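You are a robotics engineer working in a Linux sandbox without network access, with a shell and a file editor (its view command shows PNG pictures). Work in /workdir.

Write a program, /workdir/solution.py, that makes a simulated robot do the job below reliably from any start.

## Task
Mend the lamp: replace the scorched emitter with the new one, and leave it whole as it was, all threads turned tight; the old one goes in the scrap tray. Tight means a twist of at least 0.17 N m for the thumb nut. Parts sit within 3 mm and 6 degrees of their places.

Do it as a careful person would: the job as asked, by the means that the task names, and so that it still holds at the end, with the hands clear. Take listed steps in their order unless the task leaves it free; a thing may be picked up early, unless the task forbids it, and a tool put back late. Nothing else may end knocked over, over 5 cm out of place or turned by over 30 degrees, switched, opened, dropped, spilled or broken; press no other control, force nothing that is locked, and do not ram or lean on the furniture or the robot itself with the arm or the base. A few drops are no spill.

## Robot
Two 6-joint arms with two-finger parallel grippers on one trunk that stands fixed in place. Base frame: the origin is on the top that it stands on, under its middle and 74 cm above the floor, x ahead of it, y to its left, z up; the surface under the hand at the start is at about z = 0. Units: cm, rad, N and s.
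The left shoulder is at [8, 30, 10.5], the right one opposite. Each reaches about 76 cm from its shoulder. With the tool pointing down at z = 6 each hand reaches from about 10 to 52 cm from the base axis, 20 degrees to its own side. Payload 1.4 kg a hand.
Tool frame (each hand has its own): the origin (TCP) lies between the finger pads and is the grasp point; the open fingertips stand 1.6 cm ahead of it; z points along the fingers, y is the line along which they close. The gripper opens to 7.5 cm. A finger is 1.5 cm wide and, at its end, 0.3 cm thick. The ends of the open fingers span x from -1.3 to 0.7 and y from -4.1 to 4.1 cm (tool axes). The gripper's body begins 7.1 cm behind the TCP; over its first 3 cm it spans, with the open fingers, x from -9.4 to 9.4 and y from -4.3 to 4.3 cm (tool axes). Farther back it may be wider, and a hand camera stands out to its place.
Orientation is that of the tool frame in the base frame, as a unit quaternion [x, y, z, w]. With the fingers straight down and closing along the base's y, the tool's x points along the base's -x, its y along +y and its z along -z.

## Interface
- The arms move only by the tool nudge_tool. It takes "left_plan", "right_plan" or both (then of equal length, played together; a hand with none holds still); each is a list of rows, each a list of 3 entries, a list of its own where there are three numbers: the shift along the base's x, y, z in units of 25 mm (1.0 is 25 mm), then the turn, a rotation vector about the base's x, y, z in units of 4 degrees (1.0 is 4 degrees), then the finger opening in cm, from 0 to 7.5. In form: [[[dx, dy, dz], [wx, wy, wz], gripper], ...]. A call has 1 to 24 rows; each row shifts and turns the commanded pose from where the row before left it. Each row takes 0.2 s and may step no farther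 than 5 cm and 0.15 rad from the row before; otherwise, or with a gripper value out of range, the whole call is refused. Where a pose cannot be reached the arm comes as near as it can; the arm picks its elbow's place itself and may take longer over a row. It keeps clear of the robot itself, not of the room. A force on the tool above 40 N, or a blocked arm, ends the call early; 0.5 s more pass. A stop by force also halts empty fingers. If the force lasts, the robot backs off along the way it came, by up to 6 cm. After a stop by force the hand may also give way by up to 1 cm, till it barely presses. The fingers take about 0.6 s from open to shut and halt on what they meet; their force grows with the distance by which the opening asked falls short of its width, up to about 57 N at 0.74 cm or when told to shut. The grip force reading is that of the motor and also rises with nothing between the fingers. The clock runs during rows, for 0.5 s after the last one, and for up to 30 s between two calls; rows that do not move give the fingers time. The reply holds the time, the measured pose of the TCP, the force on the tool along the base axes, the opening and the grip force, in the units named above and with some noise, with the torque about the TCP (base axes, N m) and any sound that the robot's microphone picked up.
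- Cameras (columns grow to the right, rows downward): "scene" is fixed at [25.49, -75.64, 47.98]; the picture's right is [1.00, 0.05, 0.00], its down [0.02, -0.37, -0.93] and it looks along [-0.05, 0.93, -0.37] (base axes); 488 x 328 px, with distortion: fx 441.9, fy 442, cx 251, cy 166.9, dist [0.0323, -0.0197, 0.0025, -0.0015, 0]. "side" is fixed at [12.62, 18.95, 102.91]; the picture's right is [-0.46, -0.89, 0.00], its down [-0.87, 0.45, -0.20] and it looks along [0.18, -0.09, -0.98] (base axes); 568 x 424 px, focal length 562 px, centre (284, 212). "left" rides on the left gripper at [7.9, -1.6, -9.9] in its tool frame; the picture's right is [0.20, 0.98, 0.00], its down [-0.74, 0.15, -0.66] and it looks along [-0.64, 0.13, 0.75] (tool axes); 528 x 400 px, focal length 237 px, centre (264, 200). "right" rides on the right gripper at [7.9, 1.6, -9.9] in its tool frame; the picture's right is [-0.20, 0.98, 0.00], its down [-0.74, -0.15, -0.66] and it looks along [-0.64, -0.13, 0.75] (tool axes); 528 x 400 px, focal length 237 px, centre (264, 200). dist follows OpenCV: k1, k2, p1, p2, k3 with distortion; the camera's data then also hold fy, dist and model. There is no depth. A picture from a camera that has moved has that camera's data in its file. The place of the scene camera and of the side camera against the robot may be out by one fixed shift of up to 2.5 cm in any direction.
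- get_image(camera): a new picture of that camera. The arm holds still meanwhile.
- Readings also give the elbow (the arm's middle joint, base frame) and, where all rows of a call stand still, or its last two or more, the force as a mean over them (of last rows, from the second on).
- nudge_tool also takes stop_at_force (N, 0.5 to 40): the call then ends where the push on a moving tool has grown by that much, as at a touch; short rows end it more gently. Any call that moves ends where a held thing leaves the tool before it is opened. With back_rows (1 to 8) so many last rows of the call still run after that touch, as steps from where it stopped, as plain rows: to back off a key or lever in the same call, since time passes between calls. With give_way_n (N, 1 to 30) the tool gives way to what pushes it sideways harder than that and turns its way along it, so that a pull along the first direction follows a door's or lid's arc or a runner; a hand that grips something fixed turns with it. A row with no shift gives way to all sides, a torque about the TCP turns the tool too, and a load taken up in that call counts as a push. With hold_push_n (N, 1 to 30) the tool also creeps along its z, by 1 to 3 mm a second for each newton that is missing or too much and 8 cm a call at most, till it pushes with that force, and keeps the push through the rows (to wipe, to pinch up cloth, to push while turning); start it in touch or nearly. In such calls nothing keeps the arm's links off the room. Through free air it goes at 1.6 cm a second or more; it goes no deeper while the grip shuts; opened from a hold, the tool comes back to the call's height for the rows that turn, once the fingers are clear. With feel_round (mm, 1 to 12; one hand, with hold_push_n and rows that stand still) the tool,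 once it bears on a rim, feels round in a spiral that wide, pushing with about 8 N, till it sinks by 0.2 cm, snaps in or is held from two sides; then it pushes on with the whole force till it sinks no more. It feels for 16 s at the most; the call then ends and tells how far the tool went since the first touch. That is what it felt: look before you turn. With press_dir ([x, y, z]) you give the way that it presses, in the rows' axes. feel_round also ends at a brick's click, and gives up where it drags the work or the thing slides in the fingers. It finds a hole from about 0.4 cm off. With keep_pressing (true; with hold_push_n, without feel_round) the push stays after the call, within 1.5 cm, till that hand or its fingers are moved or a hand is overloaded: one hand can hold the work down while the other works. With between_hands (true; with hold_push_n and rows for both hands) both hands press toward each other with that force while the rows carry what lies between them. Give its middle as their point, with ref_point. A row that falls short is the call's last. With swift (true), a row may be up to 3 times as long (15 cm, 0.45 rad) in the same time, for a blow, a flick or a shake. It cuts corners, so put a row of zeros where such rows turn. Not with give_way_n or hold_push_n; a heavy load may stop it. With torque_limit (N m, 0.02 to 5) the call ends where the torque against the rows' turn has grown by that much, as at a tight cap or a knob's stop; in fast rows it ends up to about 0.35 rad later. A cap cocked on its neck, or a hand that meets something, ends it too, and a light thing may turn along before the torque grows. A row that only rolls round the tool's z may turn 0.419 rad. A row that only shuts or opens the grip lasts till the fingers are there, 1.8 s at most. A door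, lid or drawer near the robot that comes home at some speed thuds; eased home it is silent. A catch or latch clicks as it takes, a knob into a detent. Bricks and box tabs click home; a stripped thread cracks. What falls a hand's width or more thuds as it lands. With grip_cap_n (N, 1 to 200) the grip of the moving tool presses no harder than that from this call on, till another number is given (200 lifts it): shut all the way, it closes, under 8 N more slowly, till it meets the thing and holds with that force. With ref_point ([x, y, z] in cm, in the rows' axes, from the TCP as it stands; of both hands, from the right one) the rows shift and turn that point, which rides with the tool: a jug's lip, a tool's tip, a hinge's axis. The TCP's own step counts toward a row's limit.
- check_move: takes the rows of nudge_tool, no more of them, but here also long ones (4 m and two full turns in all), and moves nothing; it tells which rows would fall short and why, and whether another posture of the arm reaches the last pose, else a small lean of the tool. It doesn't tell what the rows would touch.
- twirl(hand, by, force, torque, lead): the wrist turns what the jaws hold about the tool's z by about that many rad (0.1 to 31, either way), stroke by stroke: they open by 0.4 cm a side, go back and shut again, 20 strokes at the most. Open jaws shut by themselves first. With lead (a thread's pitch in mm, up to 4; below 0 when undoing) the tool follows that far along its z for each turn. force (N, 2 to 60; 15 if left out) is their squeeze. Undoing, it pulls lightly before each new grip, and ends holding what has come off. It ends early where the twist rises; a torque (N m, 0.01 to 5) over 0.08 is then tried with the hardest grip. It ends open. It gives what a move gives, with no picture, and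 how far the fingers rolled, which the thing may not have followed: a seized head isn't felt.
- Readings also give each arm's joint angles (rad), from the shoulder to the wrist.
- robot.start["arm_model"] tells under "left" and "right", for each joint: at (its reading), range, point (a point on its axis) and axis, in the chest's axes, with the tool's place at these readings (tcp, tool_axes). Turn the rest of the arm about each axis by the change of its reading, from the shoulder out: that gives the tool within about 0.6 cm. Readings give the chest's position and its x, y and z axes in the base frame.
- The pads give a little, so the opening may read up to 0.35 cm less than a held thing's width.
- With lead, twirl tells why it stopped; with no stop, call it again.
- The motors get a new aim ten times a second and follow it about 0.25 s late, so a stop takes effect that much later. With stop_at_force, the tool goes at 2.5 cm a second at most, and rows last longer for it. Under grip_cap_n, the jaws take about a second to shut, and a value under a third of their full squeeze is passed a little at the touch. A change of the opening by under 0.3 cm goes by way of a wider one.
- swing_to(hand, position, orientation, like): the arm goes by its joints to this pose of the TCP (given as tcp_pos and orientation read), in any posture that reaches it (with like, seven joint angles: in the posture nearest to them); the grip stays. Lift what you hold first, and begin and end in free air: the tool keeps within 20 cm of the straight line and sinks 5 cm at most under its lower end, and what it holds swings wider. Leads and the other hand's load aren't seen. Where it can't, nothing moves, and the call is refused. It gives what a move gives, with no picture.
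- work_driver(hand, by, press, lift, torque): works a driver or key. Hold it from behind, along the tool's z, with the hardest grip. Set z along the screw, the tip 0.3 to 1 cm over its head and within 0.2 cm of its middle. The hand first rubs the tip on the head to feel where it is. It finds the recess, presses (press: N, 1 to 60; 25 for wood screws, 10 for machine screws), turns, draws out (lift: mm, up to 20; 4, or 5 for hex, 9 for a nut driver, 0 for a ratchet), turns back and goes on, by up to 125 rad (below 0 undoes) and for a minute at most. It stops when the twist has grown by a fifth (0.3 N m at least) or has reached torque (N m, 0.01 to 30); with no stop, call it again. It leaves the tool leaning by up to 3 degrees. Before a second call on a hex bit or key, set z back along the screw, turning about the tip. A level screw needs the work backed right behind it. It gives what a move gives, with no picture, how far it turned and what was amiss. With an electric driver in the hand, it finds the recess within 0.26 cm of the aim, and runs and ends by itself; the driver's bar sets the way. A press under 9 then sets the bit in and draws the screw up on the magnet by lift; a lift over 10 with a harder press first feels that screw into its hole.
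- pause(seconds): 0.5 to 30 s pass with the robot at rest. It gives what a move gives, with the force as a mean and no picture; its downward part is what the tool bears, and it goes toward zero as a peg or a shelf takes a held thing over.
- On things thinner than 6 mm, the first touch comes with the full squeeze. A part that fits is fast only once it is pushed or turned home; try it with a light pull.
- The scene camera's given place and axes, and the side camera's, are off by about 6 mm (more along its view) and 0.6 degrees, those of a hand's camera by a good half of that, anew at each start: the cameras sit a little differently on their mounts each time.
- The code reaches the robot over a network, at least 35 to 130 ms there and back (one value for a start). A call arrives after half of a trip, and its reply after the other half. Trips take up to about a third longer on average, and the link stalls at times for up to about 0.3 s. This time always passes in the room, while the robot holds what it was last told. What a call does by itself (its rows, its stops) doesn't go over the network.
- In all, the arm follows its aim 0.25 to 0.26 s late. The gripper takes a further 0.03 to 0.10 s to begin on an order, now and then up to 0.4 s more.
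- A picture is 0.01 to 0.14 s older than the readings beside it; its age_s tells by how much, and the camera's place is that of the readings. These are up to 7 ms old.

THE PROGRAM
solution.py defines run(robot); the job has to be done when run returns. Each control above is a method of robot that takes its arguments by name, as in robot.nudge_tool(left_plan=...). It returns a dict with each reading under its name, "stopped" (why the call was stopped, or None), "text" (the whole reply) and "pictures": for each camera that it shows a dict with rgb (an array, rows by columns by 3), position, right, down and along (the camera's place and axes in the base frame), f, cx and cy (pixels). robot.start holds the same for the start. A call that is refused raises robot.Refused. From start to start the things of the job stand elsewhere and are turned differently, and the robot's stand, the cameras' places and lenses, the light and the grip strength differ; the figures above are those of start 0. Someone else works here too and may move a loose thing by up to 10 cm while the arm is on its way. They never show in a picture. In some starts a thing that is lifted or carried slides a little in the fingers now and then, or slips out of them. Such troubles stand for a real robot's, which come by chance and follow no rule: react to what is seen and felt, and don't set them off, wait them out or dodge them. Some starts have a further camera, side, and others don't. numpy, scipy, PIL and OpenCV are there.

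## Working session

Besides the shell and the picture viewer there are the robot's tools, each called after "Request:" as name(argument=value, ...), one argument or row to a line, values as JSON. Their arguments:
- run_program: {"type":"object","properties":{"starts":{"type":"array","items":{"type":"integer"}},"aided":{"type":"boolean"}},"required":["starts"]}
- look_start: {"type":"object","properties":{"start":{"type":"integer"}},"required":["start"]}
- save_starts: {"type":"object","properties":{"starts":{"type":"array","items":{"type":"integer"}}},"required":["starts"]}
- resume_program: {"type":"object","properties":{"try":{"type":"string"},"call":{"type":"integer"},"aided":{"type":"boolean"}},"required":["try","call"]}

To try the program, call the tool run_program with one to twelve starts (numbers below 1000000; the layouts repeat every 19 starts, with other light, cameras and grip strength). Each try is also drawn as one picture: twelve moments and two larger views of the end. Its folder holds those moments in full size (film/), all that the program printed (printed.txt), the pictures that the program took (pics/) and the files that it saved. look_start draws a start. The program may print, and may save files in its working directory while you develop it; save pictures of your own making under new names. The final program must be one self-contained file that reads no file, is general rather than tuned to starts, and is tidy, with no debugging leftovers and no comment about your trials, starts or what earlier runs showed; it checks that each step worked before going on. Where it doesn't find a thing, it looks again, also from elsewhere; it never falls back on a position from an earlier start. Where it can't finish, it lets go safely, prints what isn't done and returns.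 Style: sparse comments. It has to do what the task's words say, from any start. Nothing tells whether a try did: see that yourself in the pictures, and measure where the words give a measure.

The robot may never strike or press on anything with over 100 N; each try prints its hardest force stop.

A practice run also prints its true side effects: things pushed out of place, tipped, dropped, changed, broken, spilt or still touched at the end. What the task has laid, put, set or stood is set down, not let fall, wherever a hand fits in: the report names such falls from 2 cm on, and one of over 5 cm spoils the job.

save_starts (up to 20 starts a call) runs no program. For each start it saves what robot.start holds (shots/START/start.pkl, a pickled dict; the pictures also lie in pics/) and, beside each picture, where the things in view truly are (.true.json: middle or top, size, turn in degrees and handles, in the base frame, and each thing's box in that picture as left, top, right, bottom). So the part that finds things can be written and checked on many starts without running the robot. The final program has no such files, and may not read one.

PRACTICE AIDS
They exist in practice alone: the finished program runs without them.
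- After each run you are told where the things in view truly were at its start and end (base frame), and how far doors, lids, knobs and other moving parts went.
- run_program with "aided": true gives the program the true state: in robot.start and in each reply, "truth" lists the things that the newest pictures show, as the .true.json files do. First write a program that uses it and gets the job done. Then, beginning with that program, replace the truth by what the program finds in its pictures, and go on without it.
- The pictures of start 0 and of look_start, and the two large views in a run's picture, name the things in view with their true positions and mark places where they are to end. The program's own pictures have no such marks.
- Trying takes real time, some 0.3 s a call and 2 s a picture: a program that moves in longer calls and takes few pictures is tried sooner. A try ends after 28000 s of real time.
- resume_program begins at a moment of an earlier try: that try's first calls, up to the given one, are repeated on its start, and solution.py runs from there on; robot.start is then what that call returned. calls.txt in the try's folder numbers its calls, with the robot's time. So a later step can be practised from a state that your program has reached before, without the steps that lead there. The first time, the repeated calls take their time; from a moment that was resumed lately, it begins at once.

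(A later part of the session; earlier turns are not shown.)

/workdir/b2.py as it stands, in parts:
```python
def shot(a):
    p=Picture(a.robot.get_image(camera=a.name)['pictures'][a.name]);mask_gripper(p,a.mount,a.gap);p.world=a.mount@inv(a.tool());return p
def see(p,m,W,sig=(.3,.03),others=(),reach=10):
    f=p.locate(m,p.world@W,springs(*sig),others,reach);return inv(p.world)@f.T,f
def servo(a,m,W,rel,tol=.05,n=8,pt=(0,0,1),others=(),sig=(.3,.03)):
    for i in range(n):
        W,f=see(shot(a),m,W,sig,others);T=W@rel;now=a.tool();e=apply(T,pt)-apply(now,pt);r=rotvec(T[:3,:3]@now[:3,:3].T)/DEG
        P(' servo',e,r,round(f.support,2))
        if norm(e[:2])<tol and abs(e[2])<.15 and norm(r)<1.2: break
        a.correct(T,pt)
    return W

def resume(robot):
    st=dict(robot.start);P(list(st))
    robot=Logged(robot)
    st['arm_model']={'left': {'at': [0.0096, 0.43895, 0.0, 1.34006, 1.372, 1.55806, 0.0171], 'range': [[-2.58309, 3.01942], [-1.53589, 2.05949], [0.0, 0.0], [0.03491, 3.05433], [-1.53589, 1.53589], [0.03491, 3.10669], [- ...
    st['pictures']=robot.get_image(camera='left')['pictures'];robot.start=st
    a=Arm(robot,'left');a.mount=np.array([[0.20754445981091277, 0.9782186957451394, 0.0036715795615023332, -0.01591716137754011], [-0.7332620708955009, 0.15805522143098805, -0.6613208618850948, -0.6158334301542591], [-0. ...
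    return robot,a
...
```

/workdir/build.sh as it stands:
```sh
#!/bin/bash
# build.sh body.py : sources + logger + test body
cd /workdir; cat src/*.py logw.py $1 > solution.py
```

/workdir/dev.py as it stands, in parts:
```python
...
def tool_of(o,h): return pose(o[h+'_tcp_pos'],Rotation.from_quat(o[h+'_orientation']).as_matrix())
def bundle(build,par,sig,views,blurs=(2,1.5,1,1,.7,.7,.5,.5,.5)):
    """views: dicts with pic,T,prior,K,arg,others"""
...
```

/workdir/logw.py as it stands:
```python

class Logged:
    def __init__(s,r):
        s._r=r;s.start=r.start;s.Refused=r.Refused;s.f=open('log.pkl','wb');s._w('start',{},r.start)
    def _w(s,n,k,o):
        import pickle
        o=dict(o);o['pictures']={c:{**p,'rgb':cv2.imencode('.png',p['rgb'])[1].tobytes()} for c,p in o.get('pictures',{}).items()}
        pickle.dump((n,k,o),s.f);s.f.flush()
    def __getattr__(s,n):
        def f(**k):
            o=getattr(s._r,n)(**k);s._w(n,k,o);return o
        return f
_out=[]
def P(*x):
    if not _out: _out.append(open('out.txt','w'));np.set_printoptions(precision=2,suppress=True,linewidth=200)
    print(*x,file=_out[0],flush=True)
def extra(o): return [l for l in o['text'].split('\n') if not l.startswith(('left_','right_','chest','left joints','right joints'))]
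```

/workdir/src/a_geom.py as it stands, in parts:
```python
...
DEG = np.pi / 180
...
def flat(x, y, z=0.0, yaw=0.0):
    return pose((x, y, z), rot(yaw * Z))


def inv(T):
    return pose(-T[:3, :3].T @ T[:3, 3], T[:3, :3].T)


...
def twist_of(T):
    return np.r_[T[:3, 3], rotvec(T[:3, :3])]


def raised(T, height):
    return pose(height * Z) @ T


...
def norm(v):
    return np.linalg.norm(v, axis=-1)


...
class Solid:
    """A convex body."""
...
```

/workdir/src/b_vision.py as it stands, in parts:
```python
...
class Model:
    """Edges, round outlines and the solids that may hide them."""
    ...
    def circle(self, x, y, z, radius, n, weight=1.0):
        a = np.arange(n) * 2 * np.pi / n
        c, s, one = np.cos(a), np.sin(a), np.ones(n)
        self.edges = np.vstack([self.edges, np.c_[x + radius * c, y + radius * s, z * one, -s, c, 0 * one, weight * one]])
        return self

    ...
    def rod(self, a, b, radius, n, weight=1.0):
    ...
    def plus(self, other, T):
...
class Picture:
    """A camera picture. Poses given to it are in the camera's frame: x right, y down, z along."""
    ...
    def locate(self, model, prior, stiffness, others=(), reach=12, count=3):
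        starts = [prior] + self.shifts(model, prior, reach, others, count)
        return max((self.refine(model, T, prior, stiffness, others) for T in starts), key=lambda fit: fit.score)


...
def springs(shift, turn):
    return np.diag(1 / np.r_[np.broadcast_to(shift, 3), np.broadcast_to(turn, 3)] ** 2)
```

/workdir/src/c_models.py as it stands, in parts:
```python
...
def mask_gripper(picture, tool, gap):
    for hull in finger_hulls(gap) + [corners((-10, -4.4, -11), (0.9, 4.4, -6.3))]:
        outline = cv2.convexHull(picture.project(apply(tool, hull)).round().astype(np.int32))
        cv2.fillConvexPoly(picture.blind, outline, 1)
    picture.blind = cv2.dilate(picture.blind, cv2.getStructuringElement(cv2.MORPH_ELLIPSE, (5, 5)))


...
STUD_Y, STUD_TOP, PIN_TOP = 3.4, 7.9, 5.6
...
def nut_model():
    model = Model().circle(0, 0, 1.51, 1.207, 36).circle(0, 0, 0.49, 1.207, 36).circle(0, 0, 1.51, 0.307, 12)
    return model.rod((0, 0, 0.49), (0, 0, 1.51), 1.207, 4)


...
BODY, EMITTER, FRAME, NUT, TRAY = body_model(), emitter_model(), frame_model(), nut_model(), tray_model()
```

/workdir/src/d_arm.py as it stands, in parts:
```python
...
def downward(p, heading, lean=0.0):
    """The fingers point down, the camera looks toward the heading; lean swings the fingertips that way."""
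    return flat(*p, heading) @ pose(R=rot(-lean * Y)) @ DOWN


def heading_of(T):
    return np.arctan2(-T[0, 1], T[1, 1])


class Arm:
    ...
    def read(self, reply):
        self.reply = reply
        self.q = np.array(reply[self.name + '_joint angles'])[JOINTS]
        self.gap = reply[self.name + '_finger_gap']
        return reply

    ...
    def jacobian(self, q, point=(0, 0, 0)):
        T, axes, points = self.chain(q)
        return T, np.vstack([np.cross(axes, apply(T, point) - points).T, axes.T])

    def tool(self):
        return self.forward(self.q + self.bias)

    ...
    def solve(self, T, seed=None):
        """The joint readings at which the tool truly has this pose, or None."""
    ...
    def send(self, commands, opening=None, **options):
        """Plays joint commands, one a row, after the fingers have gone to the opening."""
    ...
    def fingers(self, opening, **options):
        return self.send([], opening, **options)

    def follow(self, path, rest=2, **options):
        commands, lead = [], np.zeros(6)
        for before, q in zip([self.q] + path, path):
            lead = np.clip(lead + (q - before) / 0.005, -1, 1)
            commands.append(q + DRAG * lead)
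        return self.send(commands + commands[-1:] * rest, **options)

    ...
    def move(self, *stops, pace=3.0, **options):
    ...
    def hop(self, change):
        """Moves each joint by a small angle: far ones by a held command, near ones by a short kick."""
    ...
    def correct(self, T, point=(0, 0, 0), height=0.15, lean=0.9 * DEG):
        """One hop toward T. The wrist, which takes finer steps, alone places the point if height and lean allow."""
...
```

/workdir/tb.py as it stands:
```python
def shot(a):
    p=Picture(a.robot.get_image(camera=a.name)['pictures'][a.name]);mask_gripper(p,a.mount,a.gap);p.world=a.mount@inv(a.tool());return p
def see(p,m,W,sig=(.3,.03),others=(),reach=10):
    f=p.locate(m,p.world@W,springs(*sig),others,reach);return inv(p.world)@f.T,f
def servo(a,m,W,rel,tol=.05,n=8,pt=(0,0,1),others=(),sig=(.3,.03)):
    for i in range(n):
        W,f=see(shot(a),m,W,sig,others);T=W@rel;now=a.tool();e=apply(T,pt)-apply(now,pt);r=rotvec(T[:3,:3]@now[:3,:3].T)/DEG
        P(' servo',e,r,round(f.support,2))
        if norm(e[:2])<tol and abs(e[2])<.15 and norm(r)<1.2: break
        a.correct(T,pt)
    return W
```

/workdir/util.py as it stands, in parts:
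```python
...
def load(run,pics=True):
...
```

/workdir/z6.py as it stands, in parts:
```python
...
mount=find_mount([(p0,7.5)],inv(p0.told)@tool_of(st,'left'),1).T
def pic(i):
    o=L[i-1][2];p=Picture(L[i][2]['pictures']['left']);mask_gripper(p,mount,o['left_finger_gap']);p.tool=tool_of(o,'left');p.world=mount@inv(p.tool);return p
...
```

View /workdir/pics/o.png

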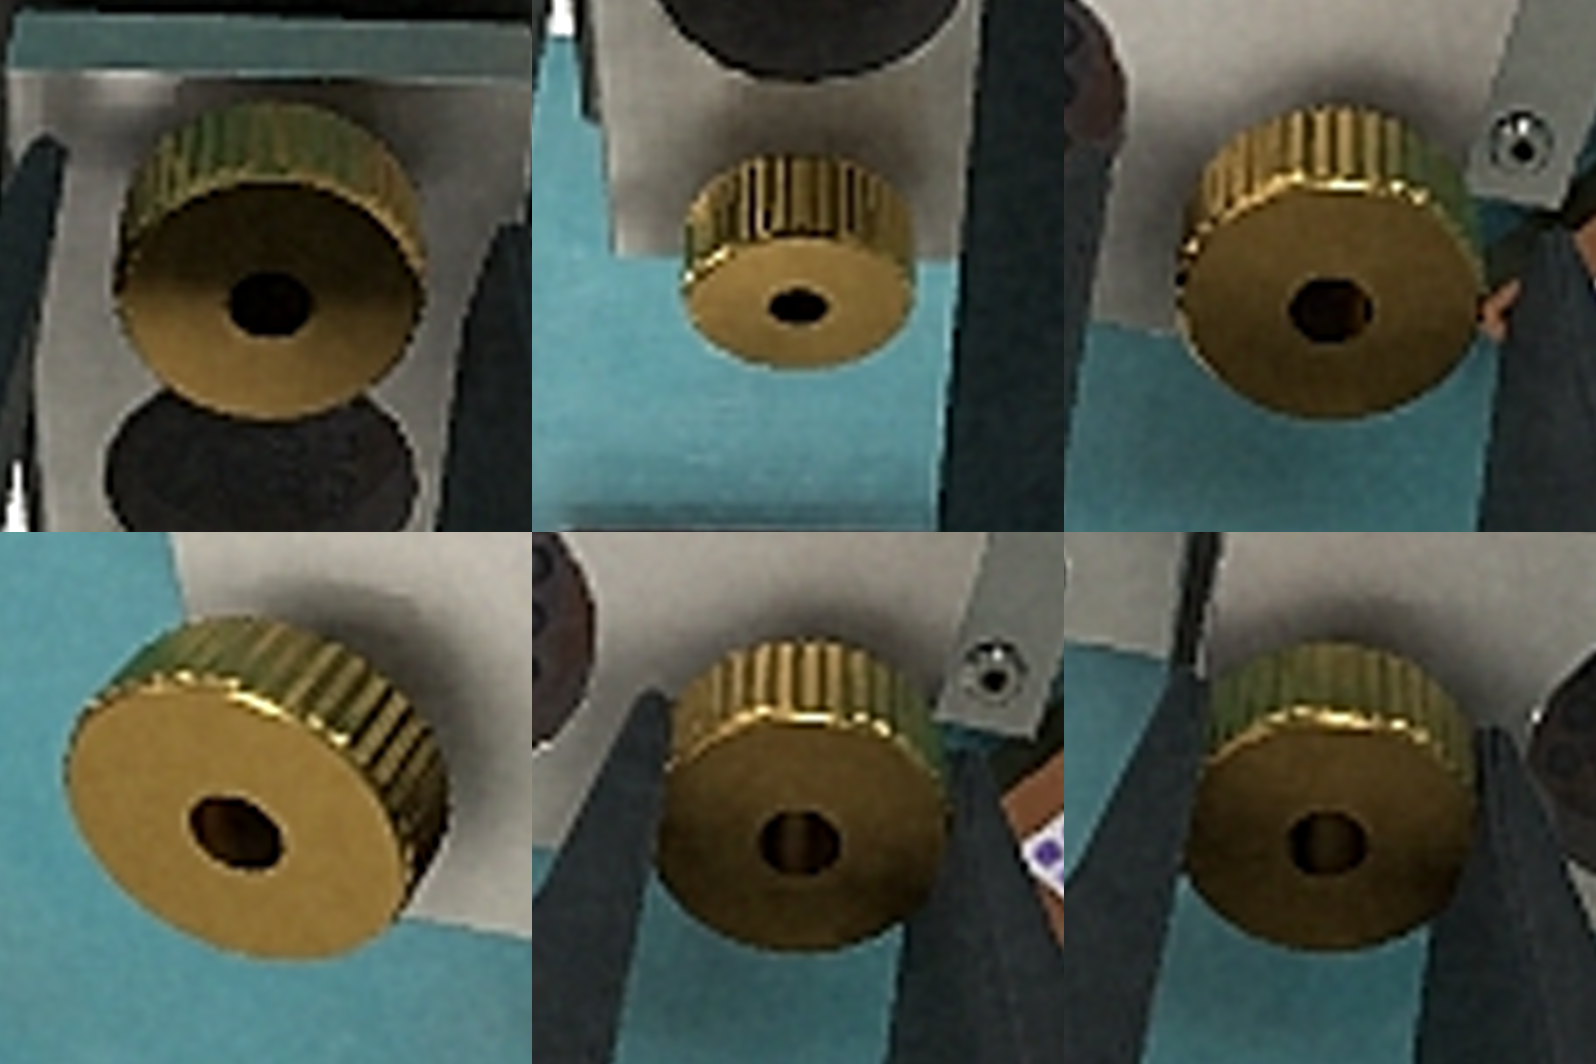

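```bash
cd /workdir; cat > z8.py <<'E'
from z6 import *
W=flat(33.8,19.5)
L12=load(12)
def pic12(i):
    o=L12[i-1][2];p=Picture(L12[i][2]['pictures']['left']);mask_gripper(p,mount,o['left_finger_gap']);p.tool=tool_of(o,'left');p.world=mount@inv(p.tool);return p
ids=[i for i,(n,k,o) in enumerate(L12) if n=='get_image']
par=dict(rt=1.17,zt=1.5,rl=1.2,zl=.5,rr=1.2,rh=.307,zh=1.5,rc=1.21,zc=1.43,up=.6)
def nut(p):
    globals().update(p);return Model().circle(0,0,zt,rt,36).circle(0,0,zl,rl,36).circle(0,0,zh,rh,16).rod((0,0,zl),(0,0,zc),rr,4).circle(0,0,zc,rc,36,w2)
def build(p,a):
    n=nut(p);n.solids=[Solid(NUT.solids[0].points*(.95,.95,.98))];m=BODY.plus(FRAME,flat(0,0,6.2))
    for s in (-1,1): m=m.plus(n,flat(0,3.4*s,7.2+a*up))
    return m
for w2 in (1e-6,.5):
  V=[]
  for p,a in [(pic12(i),0) for i in ids[:4]]+[(pic(i),1) for i in (4,6,8,10)]:
    T=p.world@W;f=p.locate(build(par,a),T,springs(1,.1),reach=25);V.append(dict(s=[(p,a,())],T=f.T,prior=T,K=springs(1,.1)))
  q=bundle(build,par,{'*':.05,'zh':.001},V,(1,1,.7,.7,.55,.55,.55))
  m=nut(q);m.solids=[Solid(NUT.solids[0].points*(.95,.95,.98))]
  for seat,I in ((flat(0,3.4,7.2+up),(8,10,12,14,16,21)),(flat(0,-3.4,7.2+up),(33,35,37,39,41,46))):
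    for k,i in enumerate(I):
        p=pic(i)
        if k<2:
            f=p.locate(BODY.plus(FRAME,flat(0,0,6.2)).plus(m,seat),p.world@W,springs(1,.1),reach=25);H=f.T@seat;print('via lamp',(inv(mount)@H)[:3,3],(inv(mount)@H)[:2,2]/DEG)
        g=p.locate(m,H,springs(.3,.03));R=inv(mount)@g.T;g2=p.locate(m,H,springs(.3,(.003,.003,.03)));R2=inv(mount)@g2.T
        print(i,R[:3,3],R[:2,2]/DEG,round(g.support,2),R2[:3,3])
E
python3 z8.py
```

```text
rt=1.181(0.002) zt=1.505(0.005) rl=1.259(0.003) zl=0.557(0.009) rr=1.251(0.003) rh=0.313(0.003) zh=1.501(0.001) rc=1.210(0.050) zc=1.430(0.050) up=0.633(0.006)
via lamp [0.104 0.117 2.059] [-0.294 -0.211]
8 [0.108 0.114 2.091] [-1.156  0.228] 0.71 [0.074 0.127 2.113]
via lamp [0.115 0.016 2.039] [-0.41   0.004]
10 [0.087 0.014 2.073] [-1.051  0.14 ] 0.8 [0.055 0.022 2.099]
12 [ 0.122 -0.004  2.035] [-1.322  0.567] 0.7 [0.074 0.016 2.075]
14 [0.096 0.004 2.063] [-1.207  0.309] 0.76 [0.056 0.016 2.095]
16 [ 0.118 -0.01   2.045] [-1.445  0.629] 0.8 [0.07  0.011 2.081]
21 [ 0.138 -0.005  2.011] [-1.304  0.305] 0.73 [0.095 0.008 2.045]
via lamp [-0.068  0.161  1.95 ] [-0.206 -0.213]
33 [-0.072  0.145  1.993] [-1.251  0.713] 0.67 [-0.127  0.17   2.037]
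via lamp [-0.04   0.017  1.931] [-0.316  0.279]
35 [-0.034 -0.009  1.951] [-1.315  0.829] 0.76 [-0.078  0.006  1.984]
37 [ 0.011 -0.017  1.904] [-1.843  0.71 ] 0.74 [-0.07   0.004  1.97 ]
39 [-0.024 -0.013  1.94 ] [-1.5    0.867] 0.82 [-0.085  0.008  1.988]
41 [-0.022 -0.007  1.935] [-1.469  0.659] 0.76 [-0.079  0.008  1.98 ]
46 [-0.013 -0.011  1.922] [-1.486  0.769] 0.77 [-0.07   0.007  1.966]
rt=1.182(0.002) zt=1.504(0.005) rl=1.258(0.003) zl=0.558(0.009) rr=1.250(0.003) rh=0.313(0.003) zh=1.501(0.001) rc=1.206(0.003) zc=1.468(0.006) up=0.629(0.006)
via lamp [0.103 0.12  2.064] [-0.299 -0.189]
8 [0.112 0.118 2.093] [-1.433  0.228] 0.7 [0.065 0.132 2.127]
via lamp [0.115 0.016 2.042] [-0.415 -0.001]
10 [0.091 0.013 2.074] [-1.327  0.263] 0.79 [0.045 0.025 2.113]
12 [ 0.124 -0.     2.037] [-1.554  0.45 ] 0.71 [0.063 0.018 2.091]
14 [0.102 0.006 2.062] [-1.482  0.227] 0.76 [0.045 0.018 2.112]
16 [ 0.123 -0.007  2.042] [-1.579  0.473] 0.78 [0.067 0.011 2.088]
21 [0.149 0.004 2.   ] [-1.398 -0.227] 0.73 [0.103 0.005 2.037]
via lamp [-0.068  0.159  1.955] [-0.204 -0.228]
33 [-0.065  0.151  1.987] [-1.394  0.142] 0.67 [-0.121  0.166  2.031]
via lamp [-0.04   0.015  1.935] [-0.317  0.267]
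35 [-0.026 -0.001  1.943] [-1.394  0.289] 0.75 [-0.075  0.004  1.982]
37 [ 0.016 -0.008  1.9  ] [-2.032  0.298] 0.74 [-0.077  0.005  1.981]
39 [-0.017 -0.008  1.935] [-1.745  0.582] 0.8 [-0.091  0.008  1.997]
41 [-0.015 -0.001  1.929] [-1.588  0.319] 0.74 [-0.079  0.007  1.982]
46 [-0.005 -0.008  1.915] [-1.628  0.531] 0.74 [-0.071  0.006  1.97 ]
```

```bash
cd /workdir; python3 - <<'E'
s=open('src/c_models.py').read()
s=s.replace('''circle(0, 0, 1.51, 1.207, 36).circle(0, 0, 0.49, 1.207, 36).circle(0, 0, 1.51, 0.307, 12)
    return model.rod((0, 0, 0.49), (0, 0, 1.51), 1.207, 4)''','''circle(0, 0, 1.505, 1.181, 36).circle(0, 0, 0.557, 1.259, 36).circle(0, 0, 1.5, 0.313, 16)
    return model.rod((0, 0, 0.557), (0, 0, 1.43), 1.25, 4)''')
open('src/c_models.py','w').write(s)
E
tail -2 runs/013*/calls.txt
cat > body.py <<'E'
def run(robot):
    robot,a=resume(robot)
    def tr(n): return [(t['centre'],t['yaw'],t['tilt']) for t in a.reply['truth'] if t['name']==n]
    def rep(s,n): P(s,'t',a.reply['time_s'],a.tool()[:3,3],a.gap,a.reply['left_force'],tr(n),extra(a.reply)[1:])
    def pick(n,m,T,rel,w,op):
        a.move(raised(a.tool(),12-a.tool()[2,3]),raised(T@rel,10),raised(T@rel,2.2),opening=op)
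        T,f=see(shot(a),m,T,(1,.03),reach=25)
        T=servo(a,m,T,raised(rel,2.2),.1,sig=(.3,(.01,.01,.05)))
        a.move(T@rel,pace=.6);p=shot(a);T,f=see(p,m,T,(.3,(.01,.01,.05)));P('at',twist_of(inv(T@rel)@a.tool()))
        a.fingers(w-.7);rep('grip',n)
        H=inv(a.tool())@T;f=shot(a).locate(m,a.mount@H,springs(.3,.03));H=inv(a.mount)@f.T;P('H',twist_of(rel@H),f.support)
        a.move(raised(a.tool(),10));rep('lift',n);return H
    def insert(n,m,M,seat,H,mouth):
        W=flat(33.8,19.5)
        def meas():
            nonlocal W,H
            p=shot(a);f=p.locate(m,a.mount@H,springs(.3,.03),[(M,p.world@W)]);H=inv(a.mount)@f.T
            W,g=see(p,M,W,(.5,.03),[(m,f.T)],15)
            e=twist_of(inv(W@seat)@a.tool()@H);P('  err',e[:3],e[3:]/DEG,round(f.support,2),round(g.support,2),a.reply['left_force'],tr(n),extra(a.reply)[1:]);return e
        h=mouth-seat[2,3]
        a.move(raised(W@seat,9.5-seat[2,3])@inv(H));e=meas()
        for z,tol in ((8.5-seat[2,3],.2),(h+.5,.2),(h+.15,.035)):
            if e[2]-z>.6: a.move(raised(W@seat,z)@inv(H),pace=.7);e=meas()
            for k in range(10):
                if norm(e[:2])+abs(e[5])*2*(m is not NUT)<tol+.01 and abs(e[2]-z)<max(tol,.11) and norm(e[3:5])<1.5*DEG: break
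                a.correct(raised(W@seat,z)@inv(H),H[:3,3],.11,1.3*DEG);e=meas()
        P('sink');_,J=a.jacobian(a.q);a.hop(np.array([0,-.5/J[2,1],0,0,0,0]));e=meas()
        if m is NUT: return W,H
        P('down');a.move(raised(a.tool(),-e[2]-.15),pace=.4);e=meas()
        a.send([a.q]);a.move(raised(a.tool(),5),opening=a.gap+1.2,pace=1);rep('left',n);shot(a)
    hd=-np.pi/2
    # new emitter: its long side is the model's y
    H=pick('new emitter',EMITTER,flat(39,28.8,0,(58-90)*DEG),downward((0,0,1.85),np.pi/2),3.6,5)
    insert('new emitter',EMITTER,BODY,flat(0,0,5,np.pi),H,PIN_TOP)
    H=pick('window frame',FRAME,flat(22.3,17.4,0,0),downward((0,0,1.8),hd),4.4,6)
    insert('window frame',FRAME,BODY.plus(EMITTER,flat(0,0,5)),flat(0,0,6.2),H,STUD_TOP)
    H=pick('thumb nut',NUT,flat(26.1,32.2,0,0),downward((0,0,1.95),0),2.4,4)
    H=H@flat(0,0,0,-1.2)
    W,H=insert('thumb nut',NUT,BODY.plus(FRAME,flat(0,0,6.2)),flat(0,3.4,7.8),H,STUD_TOP)
    P(W.round(4).tolist(),H.round(4).tolist())
E
cat tb.py r106.py body.py > b2.py; ./build.sh b2.py
```

```text
466 786.7 s get_image
467 789.4 s nudge_tool
```

Request:
resume_program(
  try="013_start106",
  call=467,
  aided=true,
)

```text
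start 106: the program ran to its end; ended at 910 s after 124 calls; force stops 0; side effects: lamp nut0 is still touched; picture: runs/014_start106/film.png
truly, at the start (base frame, cm): new emitter middle [39.0, 28.8, 0.6], turned 58.0 degrees; window frame middle [33.8, 19.5, 6.7], turned -90.0 degrees; thumb nut middle [33.8, 22.9, 7.9], turned -90.0 degrees; thumb nut middle [33.8, 16.1, 7.9], turned -90.0 degrees; scorched emitter middle [33.8, 19.5, 5.6], turned -90.0 degrees; lamp scrap top [34.8, -9.5, 0.4], turned -90.0 degrees; dosing tip middle [40.8, -35.3, 2.6], turned -90.0 degrees; dosing tip middle [40.8, -39.5, 2.6], turned -90.0 degrees; check valve middle [30.8, -34.5, 1.5], turned -90.0 degrees; tip board middle [40.8, -39.5, 0.9], turned -90.0 degrees; check valve middle [31.4, -39.5, 1.5], turned -90.0 degrees; dosing tip middle [40.8, -43.7, 2.6], turned -90.0 degrees; check valve middle [30.8, -44.5, 1.5], turned -90.0 degrees; scrap tray middle [34.8, -9.5, 1.5], turned -90.0 degrees; leaflet middle [64.6, 17.8, 13.3], turned -82.0 degrees; leaflet middle [62.7, -62.5, 13.3], turned -90.0 degrees
truly, at the end (base frame, cm): new emitter middle [33.8, 19.5, 5.6], turned -90.0 degrees; window frame middle [33.8, 19.5, 6.7], turned -90.0 degrees; thumb nut middle [33.8, 22.9, 8.5], turned -51.0 degrees; thumb nut middle [25.5, 26.3, 0.8], turned -136.0 degrees; scorched emitter middle [30.3, 4.4, 0.6], turned -91.0 degrees; lamp scrap top [34.8, -9.5, 0.4], turned -90.0 degrees; dosing tip middle [40.8, -35.3, 2.6], turned -90.0 degrees; dosing tip middle [40.8, -39.5, 2.6], turned -90.0 degrees; check valve middle [30.8, -34.5, 1.5], turned -90.0 degrees; tip board middle [40.8, -39.5, 0.9], turned -90.0 degrees; check valve middle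 [31.4, -39.5, 1.5], turned -90.0 degrees; dosing tip middle [40.8, -43.7, 2.6], turned -90.0 degrees; check valve middle [30.8, -44.5, 1.5], turned -90.0 degrees; scrap tray middle [34.8, -9.5, 1.5], turned -90.0 degrees; leaflet middle [64.6, 17.8, 13.3], turned -82.0 degrees; leaflet middle [62.7, -62.5, 13.3], turned -90.0 degrees
```

```bash
cd /workdir; cat runs/014*/out.txt | cut -c1-420 | tail -n +2;  tail -2 runs/014*/calls.txt
```

```text
 servo [-0.15 -0.09 -0.04] [-0.97 -1.06  0.53] 0.88
 servo [-0.08 -0.09  0.24] [-0.11 -0.13  0.1 ] 0.87
 servo [-0.05 -0.04 -0.01] [-0.14 -0.11 -0.  ] 0.86
at [-0.19 -0.19 -0.17 -0.   -0.01 -0.  ]
grip t 800.6 [39.25 28.7   1.97] 3.57 [0.9, 0.9, 4.5] [([39.1, 28.7, 0.6], 58.0, 0)] []
H [-0.01 -0.16 -0.16 -0.    0.   -0.  ] 0.8607756326787486
lift t 802.7 [39.37 28.8  11.77] 3.57 [0.1, 0.0, -3.5] [([39.2, 28.7, 10.3], 58.0, 0)] []
  err [-0.18 -0.24  4.46] [-1.32 -0.62 -0.05] 0.83 0.81 [4.0, -2.2, 0.3] [([34.0, 19.6, 10.0], -90.0, 2)] []
  err [-0.11  0.23  3.24] [-0.76 -0.24  0.03] 0.8 0.84 [4.7, -1.8, -0.4] [([33.9, 19.3, 8.7], -90.0, 0)] []
  err [0.3  0.31 3.19] [ 0.12 -0.84 -0.2 ] 0.77 0.83 [-0.4, 0.4, -1.7] [([33.5, 19.2, 8.7], -90.0, 1)] []
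  err [ 0.12 -0.11  3.31] [ 0.69 -0.2   0.19] 0.78 0.82 [-1.1, 1.0, -1.3] [([33.7, 19.5, 8.8], -90.0, 0)] []
  err [-0.07  0.32  0.87] [ 0.65 -0.11 -0.32] 0.78 0.76 [0.9, 0.8, 0.5] [([33.9, 19.1, 6.4], -90.0, 0)] []
  err [0.1  0.08 0.96] [-0.07 -0.31  0.09] 0.78 0.75 [0.0, -0.2, -0.7] [([33.7, 19.4, 6.5], -90.0, 1)] []
  err [-0.17  0.21  0.66] [ 0.26  0.48 -0.  ] 0.78 0.76 [0.3, 0.1, -0.1] [([34.0, 19.3, 6.2], -90.0, 0)] []
  err [-0.07  0.12  0.66] [0.18 0.4  0.05] 0.78 0.77 [1.0, 0.2, -1.6] [([33.9, 19.4, 6.2], -90.0, 1)] []
  err [0.06 0.08 0.67] [-1.03 -0.32  0.06] 0.79 0.77 [0.0, 0.0, -1.6] [([33.7, 19.5, 6.2], -90.0, 1)] []
  err [ 0.05 -0.05  0.71] [-0.49 -0.01 -0.01] 0.79 0.75 [-0.3, 1.1, -2.1] [([33.8, 19.5, 6.3], -90.0, 1)] []
  err [0.02 0.12 0.66] [0.11 0.02 0.05] 0.8 0.74 [-0.2, 1.7, -1.6] [([33.8, 19.4, 6.2], -90.0, 1)] []
  err [-0.04  0.    0.69] [-0.19  0.35  0.07] 0.79 0.76 [0.4, 0.0, -0.7] [([33.8, 19.5, 6.3], -90.0, 1)] []
sink
  err [ 0.04 -0.03  0.13] [-0.75 -0.68  0.12] 0.83 0.75 [0.3, -0.3, -1.1] [([33.8, 19.5, 5.7], -90.0, 2)] []
down
  err [ 0.03 -0.03  0.12] [-0.7  -0.83  0.07] 0.83 0.75 [0.6, -0.1, 4.9] [([33.8, 19.5, 5.7], -90.0, 2)] []
left t 833.8 [33.66 19.12 12.01] 4.76 [0.4, -0.3, -2.6] [([33.8, 19.5, 5.6], -90.0, 0)] []
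 servo [-0.34 -0.33  0.13] [-2.36  0.92 -0.17] 0.82
 servo [-0.08  0.21 -0.13] [0.51 0.37 0.26] 0.81
 servo [-0.07 -0.06  0.02] [-0.25  0.1   0.05] 0.8
at [-0.12  0.12  0.06 -0.    0.   -0.  ]
grip t 844.3 [22.   16.73  1.66] 4.3 [0.8, 1.4, 6.0] [([22.4, 17.4, 0.5], -90.0, 0)] []
H [ 0.01  0.11  0.1  -0.    0.   -0.  ] 0.7737284341325759
lift t 846.4 [22.09 16.9  11.74] 4.3 [0.1, 0.0, -2.2] [([22.4, 17.4, 10.5], -91.0, 0)] []
  err [-0.02  0.48  3.14] [ 2.41  0.87 -0.35] 0.76 0.9 [-3.1, 1.6, -3.0] [([33.7, 20.0, 9.8], -90.0, 2)] []
  err [-0.1  -0.15  2.16] [ 0.04  0.56 -0.31] 0.75 0.88 [3.5, -2.5, 0.0] [([33.7, 19.4, 8.8], -90.0, 0)] []
  err [0.03 0.09 1.81] [-0.08 -0.11  0.33] 0.79 0.89 [-0.7, 1.1, -1.2] [([33.8, 19.6, 8.4], -90.0, 1)] []
  err [-0.01 -0.12  1.76] [-0.8  -0.08 -0.04] 0.77 0.89 [1.3, 0.0, -0.6] [([33.8, 19.4, 8.4], -90.0, 1)] []
  err [ 0.02 -0.06  1.78] [-0.59 -0.06 -0.04] 0.79 0.89 [1.6, -0.3, -0.9] [([33.8, 19.5, 8.4], -90.0, 1)] []
  err [ 0.01 -0.07  1.77] [-0.54 -0.09 -0.07] 0.78 0.89 [1.1, 0.0, -0.2] [([33.8, 19.5, 8.4], -90.0, 1)] []
  err [ 0.01 -0.07  1.76] [-0.56 -0.15 -0.08] 0.78 0.89 [0.5, 0.4, -0.5] [([33.8, 19.5, 8.4], -90.0, 1)] []
  err [ 0.   -0.07  1.76] [-0.55 -0.08 -0.09] 0.78 0.89 [1.0, -0.2, -0.2] [([33.8, 19.5, 8.4], -90.0, 1)] []
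  err [ 0.04 -0.1   1.74] [-0.59 -0.28 -0.07] 0.78 0.9 [1.4, 1.1, -0.1] [([33.8, 19.5, 8.4], -90.0, 1)] []
  err [ 0.05 -0.08  1.75] [-0.51 -0.12 -0.08] 0.78 0.89 [0.3, 0.1, -1.1] [([33.8, 19.5, 8.4], -90.0, 1)] []
  err [ 0.04 -0.08  1.75] [-0.5  -0.22 -0.08] 0.78 0.89 [1.5, 0.6, -0.5] [([33.8, 19.5, 8.4], -90.0, 1)] []
  err [ 0.04 -0.09  1.75] [-0.51 -0.16 -0.09] 0.78 0.89 [0.5, 0.3, -1.4] [([33.8, 19.5, 8.4], -90.0, 1)] []
sink
  err [-0.03 -0.05  1.18] [ 0.06  0.92 -0.12] 0.77 0.88 [1.0, -0.5, -0.4] [([33.8, 19.5, 7.8], -90.0, 0)] []
down
  err [-0.06  0.    0.06] [-0.67  0.46 -0.19] 0.8 0.73 [0.7, -1.2, 5.3] [([33.8, 19.5, 6.7], -90.0, 0)] []
left t 873.5 [33.47 19.31 12.76] 5.53 [-0.5, -0.3, -2.3] [([33.8, 19.5, 6.7], -90.0, 0)] []
 servo [-0.03 -0.14  0.09] [-1.53 -2.17 -0.12] 0.61
 servo [-0.07 -0.12 -0.07] [-0.13  0.75  0.27] 0.66
 servo [ 0.02 -0.09 -0.16] [-0.12  1.01 -0.13] 0.72
 servo [0.22 0.14 0.24] [-0.02 -0.35  0.25] 0.64
 servo [ 0.11 -0.07  0.23] [-0.53 -0.58 -0.17] 0.66
 servo [-0.1   0.08 -0.26] [-0.45  0.89 -0.01] 0.67
 servo [ 0.09 -0.01 -0.05] [ 0.05 -0.38 -0.  ] 0.66
at [-0.18 -0.01  0.17  0.   -0.01  0.  ]
grip t 892.7 [26.25 32.07  1.74] 2.27 [-1.3, 1.8, 4.0] [([26.1, 32.2, 0.8], -120.0, 0), ([25.5, 26.3, 0.8], -136.0, 0)] []
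H [-0.21 -0.    0.18 -0.    0.03  0.  ] 0.7229192646265709
lift t 894.8 [26.19 32.11 11.78] 2.27 [-0.2, 0.2, -2.4] [([26.0, 32.2, 10.7], -120.0, 0), ([25.5, 26.3, 0.8], -136.0, 0)] []
  err [-0.01  0.3   1.44] [ 1.23  2.31 -0.83] 0.78 0.71 [-3.6, 0.8, -2.0] [([33.8, 23.1, 9.9], -52.0, 3), ([25.5, 26.3, 0.8], -136.0, 0)] []
  err [0.09 0.1  0.61] [ 0.4  -0.16 -0.27] 0.72 0.82 [4.6, -1.2, 0.3] [([33.8, 22.9, 9.2], -51.0, 2), ([25.5, 26.3, 0.8], -136.0, 0)] []
  err [ 0.07 -0.01  0.22] [-0.07 -0.02 -0.19] 0.77 0.83 [-1.2, -0.5, -0.3] [([33.8, 22.9, 8.7], -51.0, 2), ([25.5, 26.3, 0.8], -136.0, 0)] []
  err [ 0.06 -0.01  0.23] [-0.07  0.12 -0.03] 0.75 0.83 [0.5, -0.5, -0.1] [([33.8, 22.9, 8.7], -51.0, 2), ([25.5, 26.3, 0.8], -136.0, 0)] []
  err [ 0.06 -0.01  0.22] [-0.13  0.1   0.  ] 0.77 0.83 [-1.4, 0.5, 0.5] [([33.8, 22.9, 8.7], -51.0, 2), ([25.5, 26.3, 0.8], -136.0, 0)] []
  err [ 0.04 -0.02  0.23] [-0.15  0.09  0.  ] 0.74 0.83 [-0.5, 0.4, -0.9] [([33.8, 22.9, 8.7], -51.0, 2), ([25.5, 26.3, 0.8], -136.0, 0)] []
  err [0.02 0.01 0.2 ] [-0.03  0.04  0.02] 0.76 0.84 [-0.8, 0.0, -1.1] [([33.8, 22.9, 8.7], -51.0, 2), ([25.5, 26.3, 0.8], -136.0, 0)] []
sink
  err [0.05 0.01 0.05] [-1.51  0.48  0.04] 0.83 0.82 [-1.3, -0.1, 1.3] [([33.8, 22.9, 8.5], -51.0, 0), ([25.5, 26.3, 0.8], -136.0, 0)] []
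[[0.9998, -0.0068, -0.0197, 33.9898], [0.007, 0.9999, 0.0135, 19.1724], [0.0196, -0.0137, 0.9997, 0.0568], [0.0, 0.0, 0.0, 1.0]] [[-0.3671, -0.9283, -0.0589, 0.2475], [-0.93, 0.3676, 0.0023, -0.0008], [0.0195, 0.0556, -0.9983, 1.7725], [0.0, 0.0, 0.0, 1.0]]
590 909.5 s nudge_tool
591 909.6 s get_image
```

```bash
cd /workdir; cat > body.py <<'E'
def run(robot):
    robot,a=resume(robot);a.opening=1.7
    def tr(n='thumb nut'): return [(t['centre'],t['yaw'],t['tilt']) for t in a.reply['truth'] if t['name']==n][0]
    def rep(s): P(s,'t',a.reply['time_s'],(inv(W)@a.tool())[:3,3]-[0,y,0],round(heading_of(inv(W)@a.tool()),3),a.gap,a.reply['left_grasp_force'],a.reply['left_force'],a.reply['left_torque'],tr(),extra(a.reply)[1:])
    W=flat(33.8,19.5);M=BODY.plus(FRAME,flat(0,0,6.2));y=3.4
    oth=lambda p:[(NUT,p.world@W@flat(0,3.4,7.5))]
    def arc(h0,h1,z0,z1,n):
        q=a.q;out=[]
        for h,zz in np.linspace((h0,z0),(h1,z1),n+1)[1:]: q=a.solve(W@downward((0,y,zz),h),q);out.append(q)
        return out
    h0,h1=1.25,-1.75;zn=7.8
    for k in range(16):
        p=shot(a);W,f=see(p,M,W,(.5,.03),oth(p),15);N,g=see(p,NUT,W@flat(0,y,zn),((.01,.01,.2),.002));zn=(inv(W)@N)[2,3];z=zn+1.95
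        P(k,'nut',(inv(W)@N)[:3,3],round(g.support,2))
        if k and norm((inv(W)@a.tool())[:3,3]-[0,y,z])>.15: a.correct(W@downward((0,y,z),h0),(0,0,1))
        if zn<7.29: break
        if k==0:
            S=W@flat(0,y);R=inv(S)@a.tool();q=a.q;path=[]
            for h in np.linspace(0,-2.9,13)[1:]: q=a.solve(S@flat(0,0,-.15,h)@R,q);path.append(q)
            a.follow(path,swift=True)
        else: a.follow(arc(h0,h1,z,z-.05,12),opening=1.7,swift=True)
        rep('  end');a.follow(arc(h1,h0,z-.05,z-.05,10),opening=3.6,swift=True);rep('  back')
    a.fingers(1.7);h=h0
    for k in range(70):
        h-=.04;q=a.solve(W@downward((0,y,z),h),a.q);a.send([q,q,q]);lag=a.q[5]-q[5];rep(f'lag {lag:.3f}')
        if abs(a.reply['left_torque'][2])>.22: break
E
cat tb.py r106.py body.py > b2.py; ./build.sh b2.py
```

```text
(no output)
```

Request:
resume_program(
  try="014_start106",
  call=591,
  aided=true,
)

```text
start 106: the program ran to its end; ended at 1131 s after 128 calls; force stops 0; side effects: none; picture: runs/015_start106/film.png
truly, at the start (base frame, cm): new emitter middle [39.0, 28.8, 0.6], turned 58.0 degrees; window frame middle [33.8, 19.5, 6.7], turned -90.0 degrees; thumb nut middle [33.8, 22.9, 7.9], turned -90.0 degrees; thumb nut middle [33.8, 16.1, 7.9], turned -90.0 degrees; scorched emitter middle [33.8, 19.5, 5.6], turned -90.0 degrees; lamp scrap top [34.8, -9.5, 0.4], turned -90.0 degrees; dosing tip middle [40.8, -35.3, 2.6], turned -90.0 degrees; dosing tip middle [40.8, -39.5, 2.6], turned -90.0 degrees; check valve middle [30.8, -34.5, 1.5], turned -90.0 degrees; tip board middle [40.8, -39.5, 0.9], turned -90.0 degrees; check valve middle [31.4, -39.5, 1.5], turned -90.0 degrees; dosing tip middle [40.8, -43.7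, 2.6], turned -90.0 degrees; check valve middle [30.8, -44.5, 1.5], turned -90.0 degrees; scrap tray middle [34.8, -9.5, 1.5], turned -90.0 degrees; leaflet middle [64.6, 17.8, 13.3], turned -82.0 degrees; leaflet middle [62.7, -62.5, 13.3], turned -90.0 degrees
truly, at the end (base frame, cm): new emitter middle [33.8, 19.5, 5.6], turned -90.0 degrees; window frame middle [33.8, 19.6, 6.7], turned -91.0 degrees; thumb nut middle [26.3, 36.0, 0.8], turned 134.0 degrees; thumb nut middle [25.5, 26.3, 0.8], turned -136.0 degrees; scorched emitter middle [30.3, 4.4, 0.6], turned -91.0 degrees; lamp scrap top [34.8, -9.5, 0.4], turned -90.0 degrees; dosing tip middle [40.8, -35.3, 2.6], turned -90.0 degrees; dosing tip middle [40.8, -39.5, 2.6], turned -90.0 degrees; check valve middle [30.8, -34.5, 1.5], turned -90.0 degrees; tip board middle [40.8, -39.5, 0.9], turned -90.0 degrees; check valve middle [31.4, -39.5, 1.5], turned -90.0 degrees; dosing tip middle [40.8, -43.7, 2.6], turned -90.0 degrees; check valve middle [30.8, -44.5, 1.5], turned -90.0 degrees; scrap tray middle [34.8, -9.5, 1.5], turned -90.0 degrees; leaflet middle [64.6, 17.8, 13.3], turned -82.0 degrees; leaflet middle [62.7, -62.5, 13.3], turned -90.0 degrees
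```

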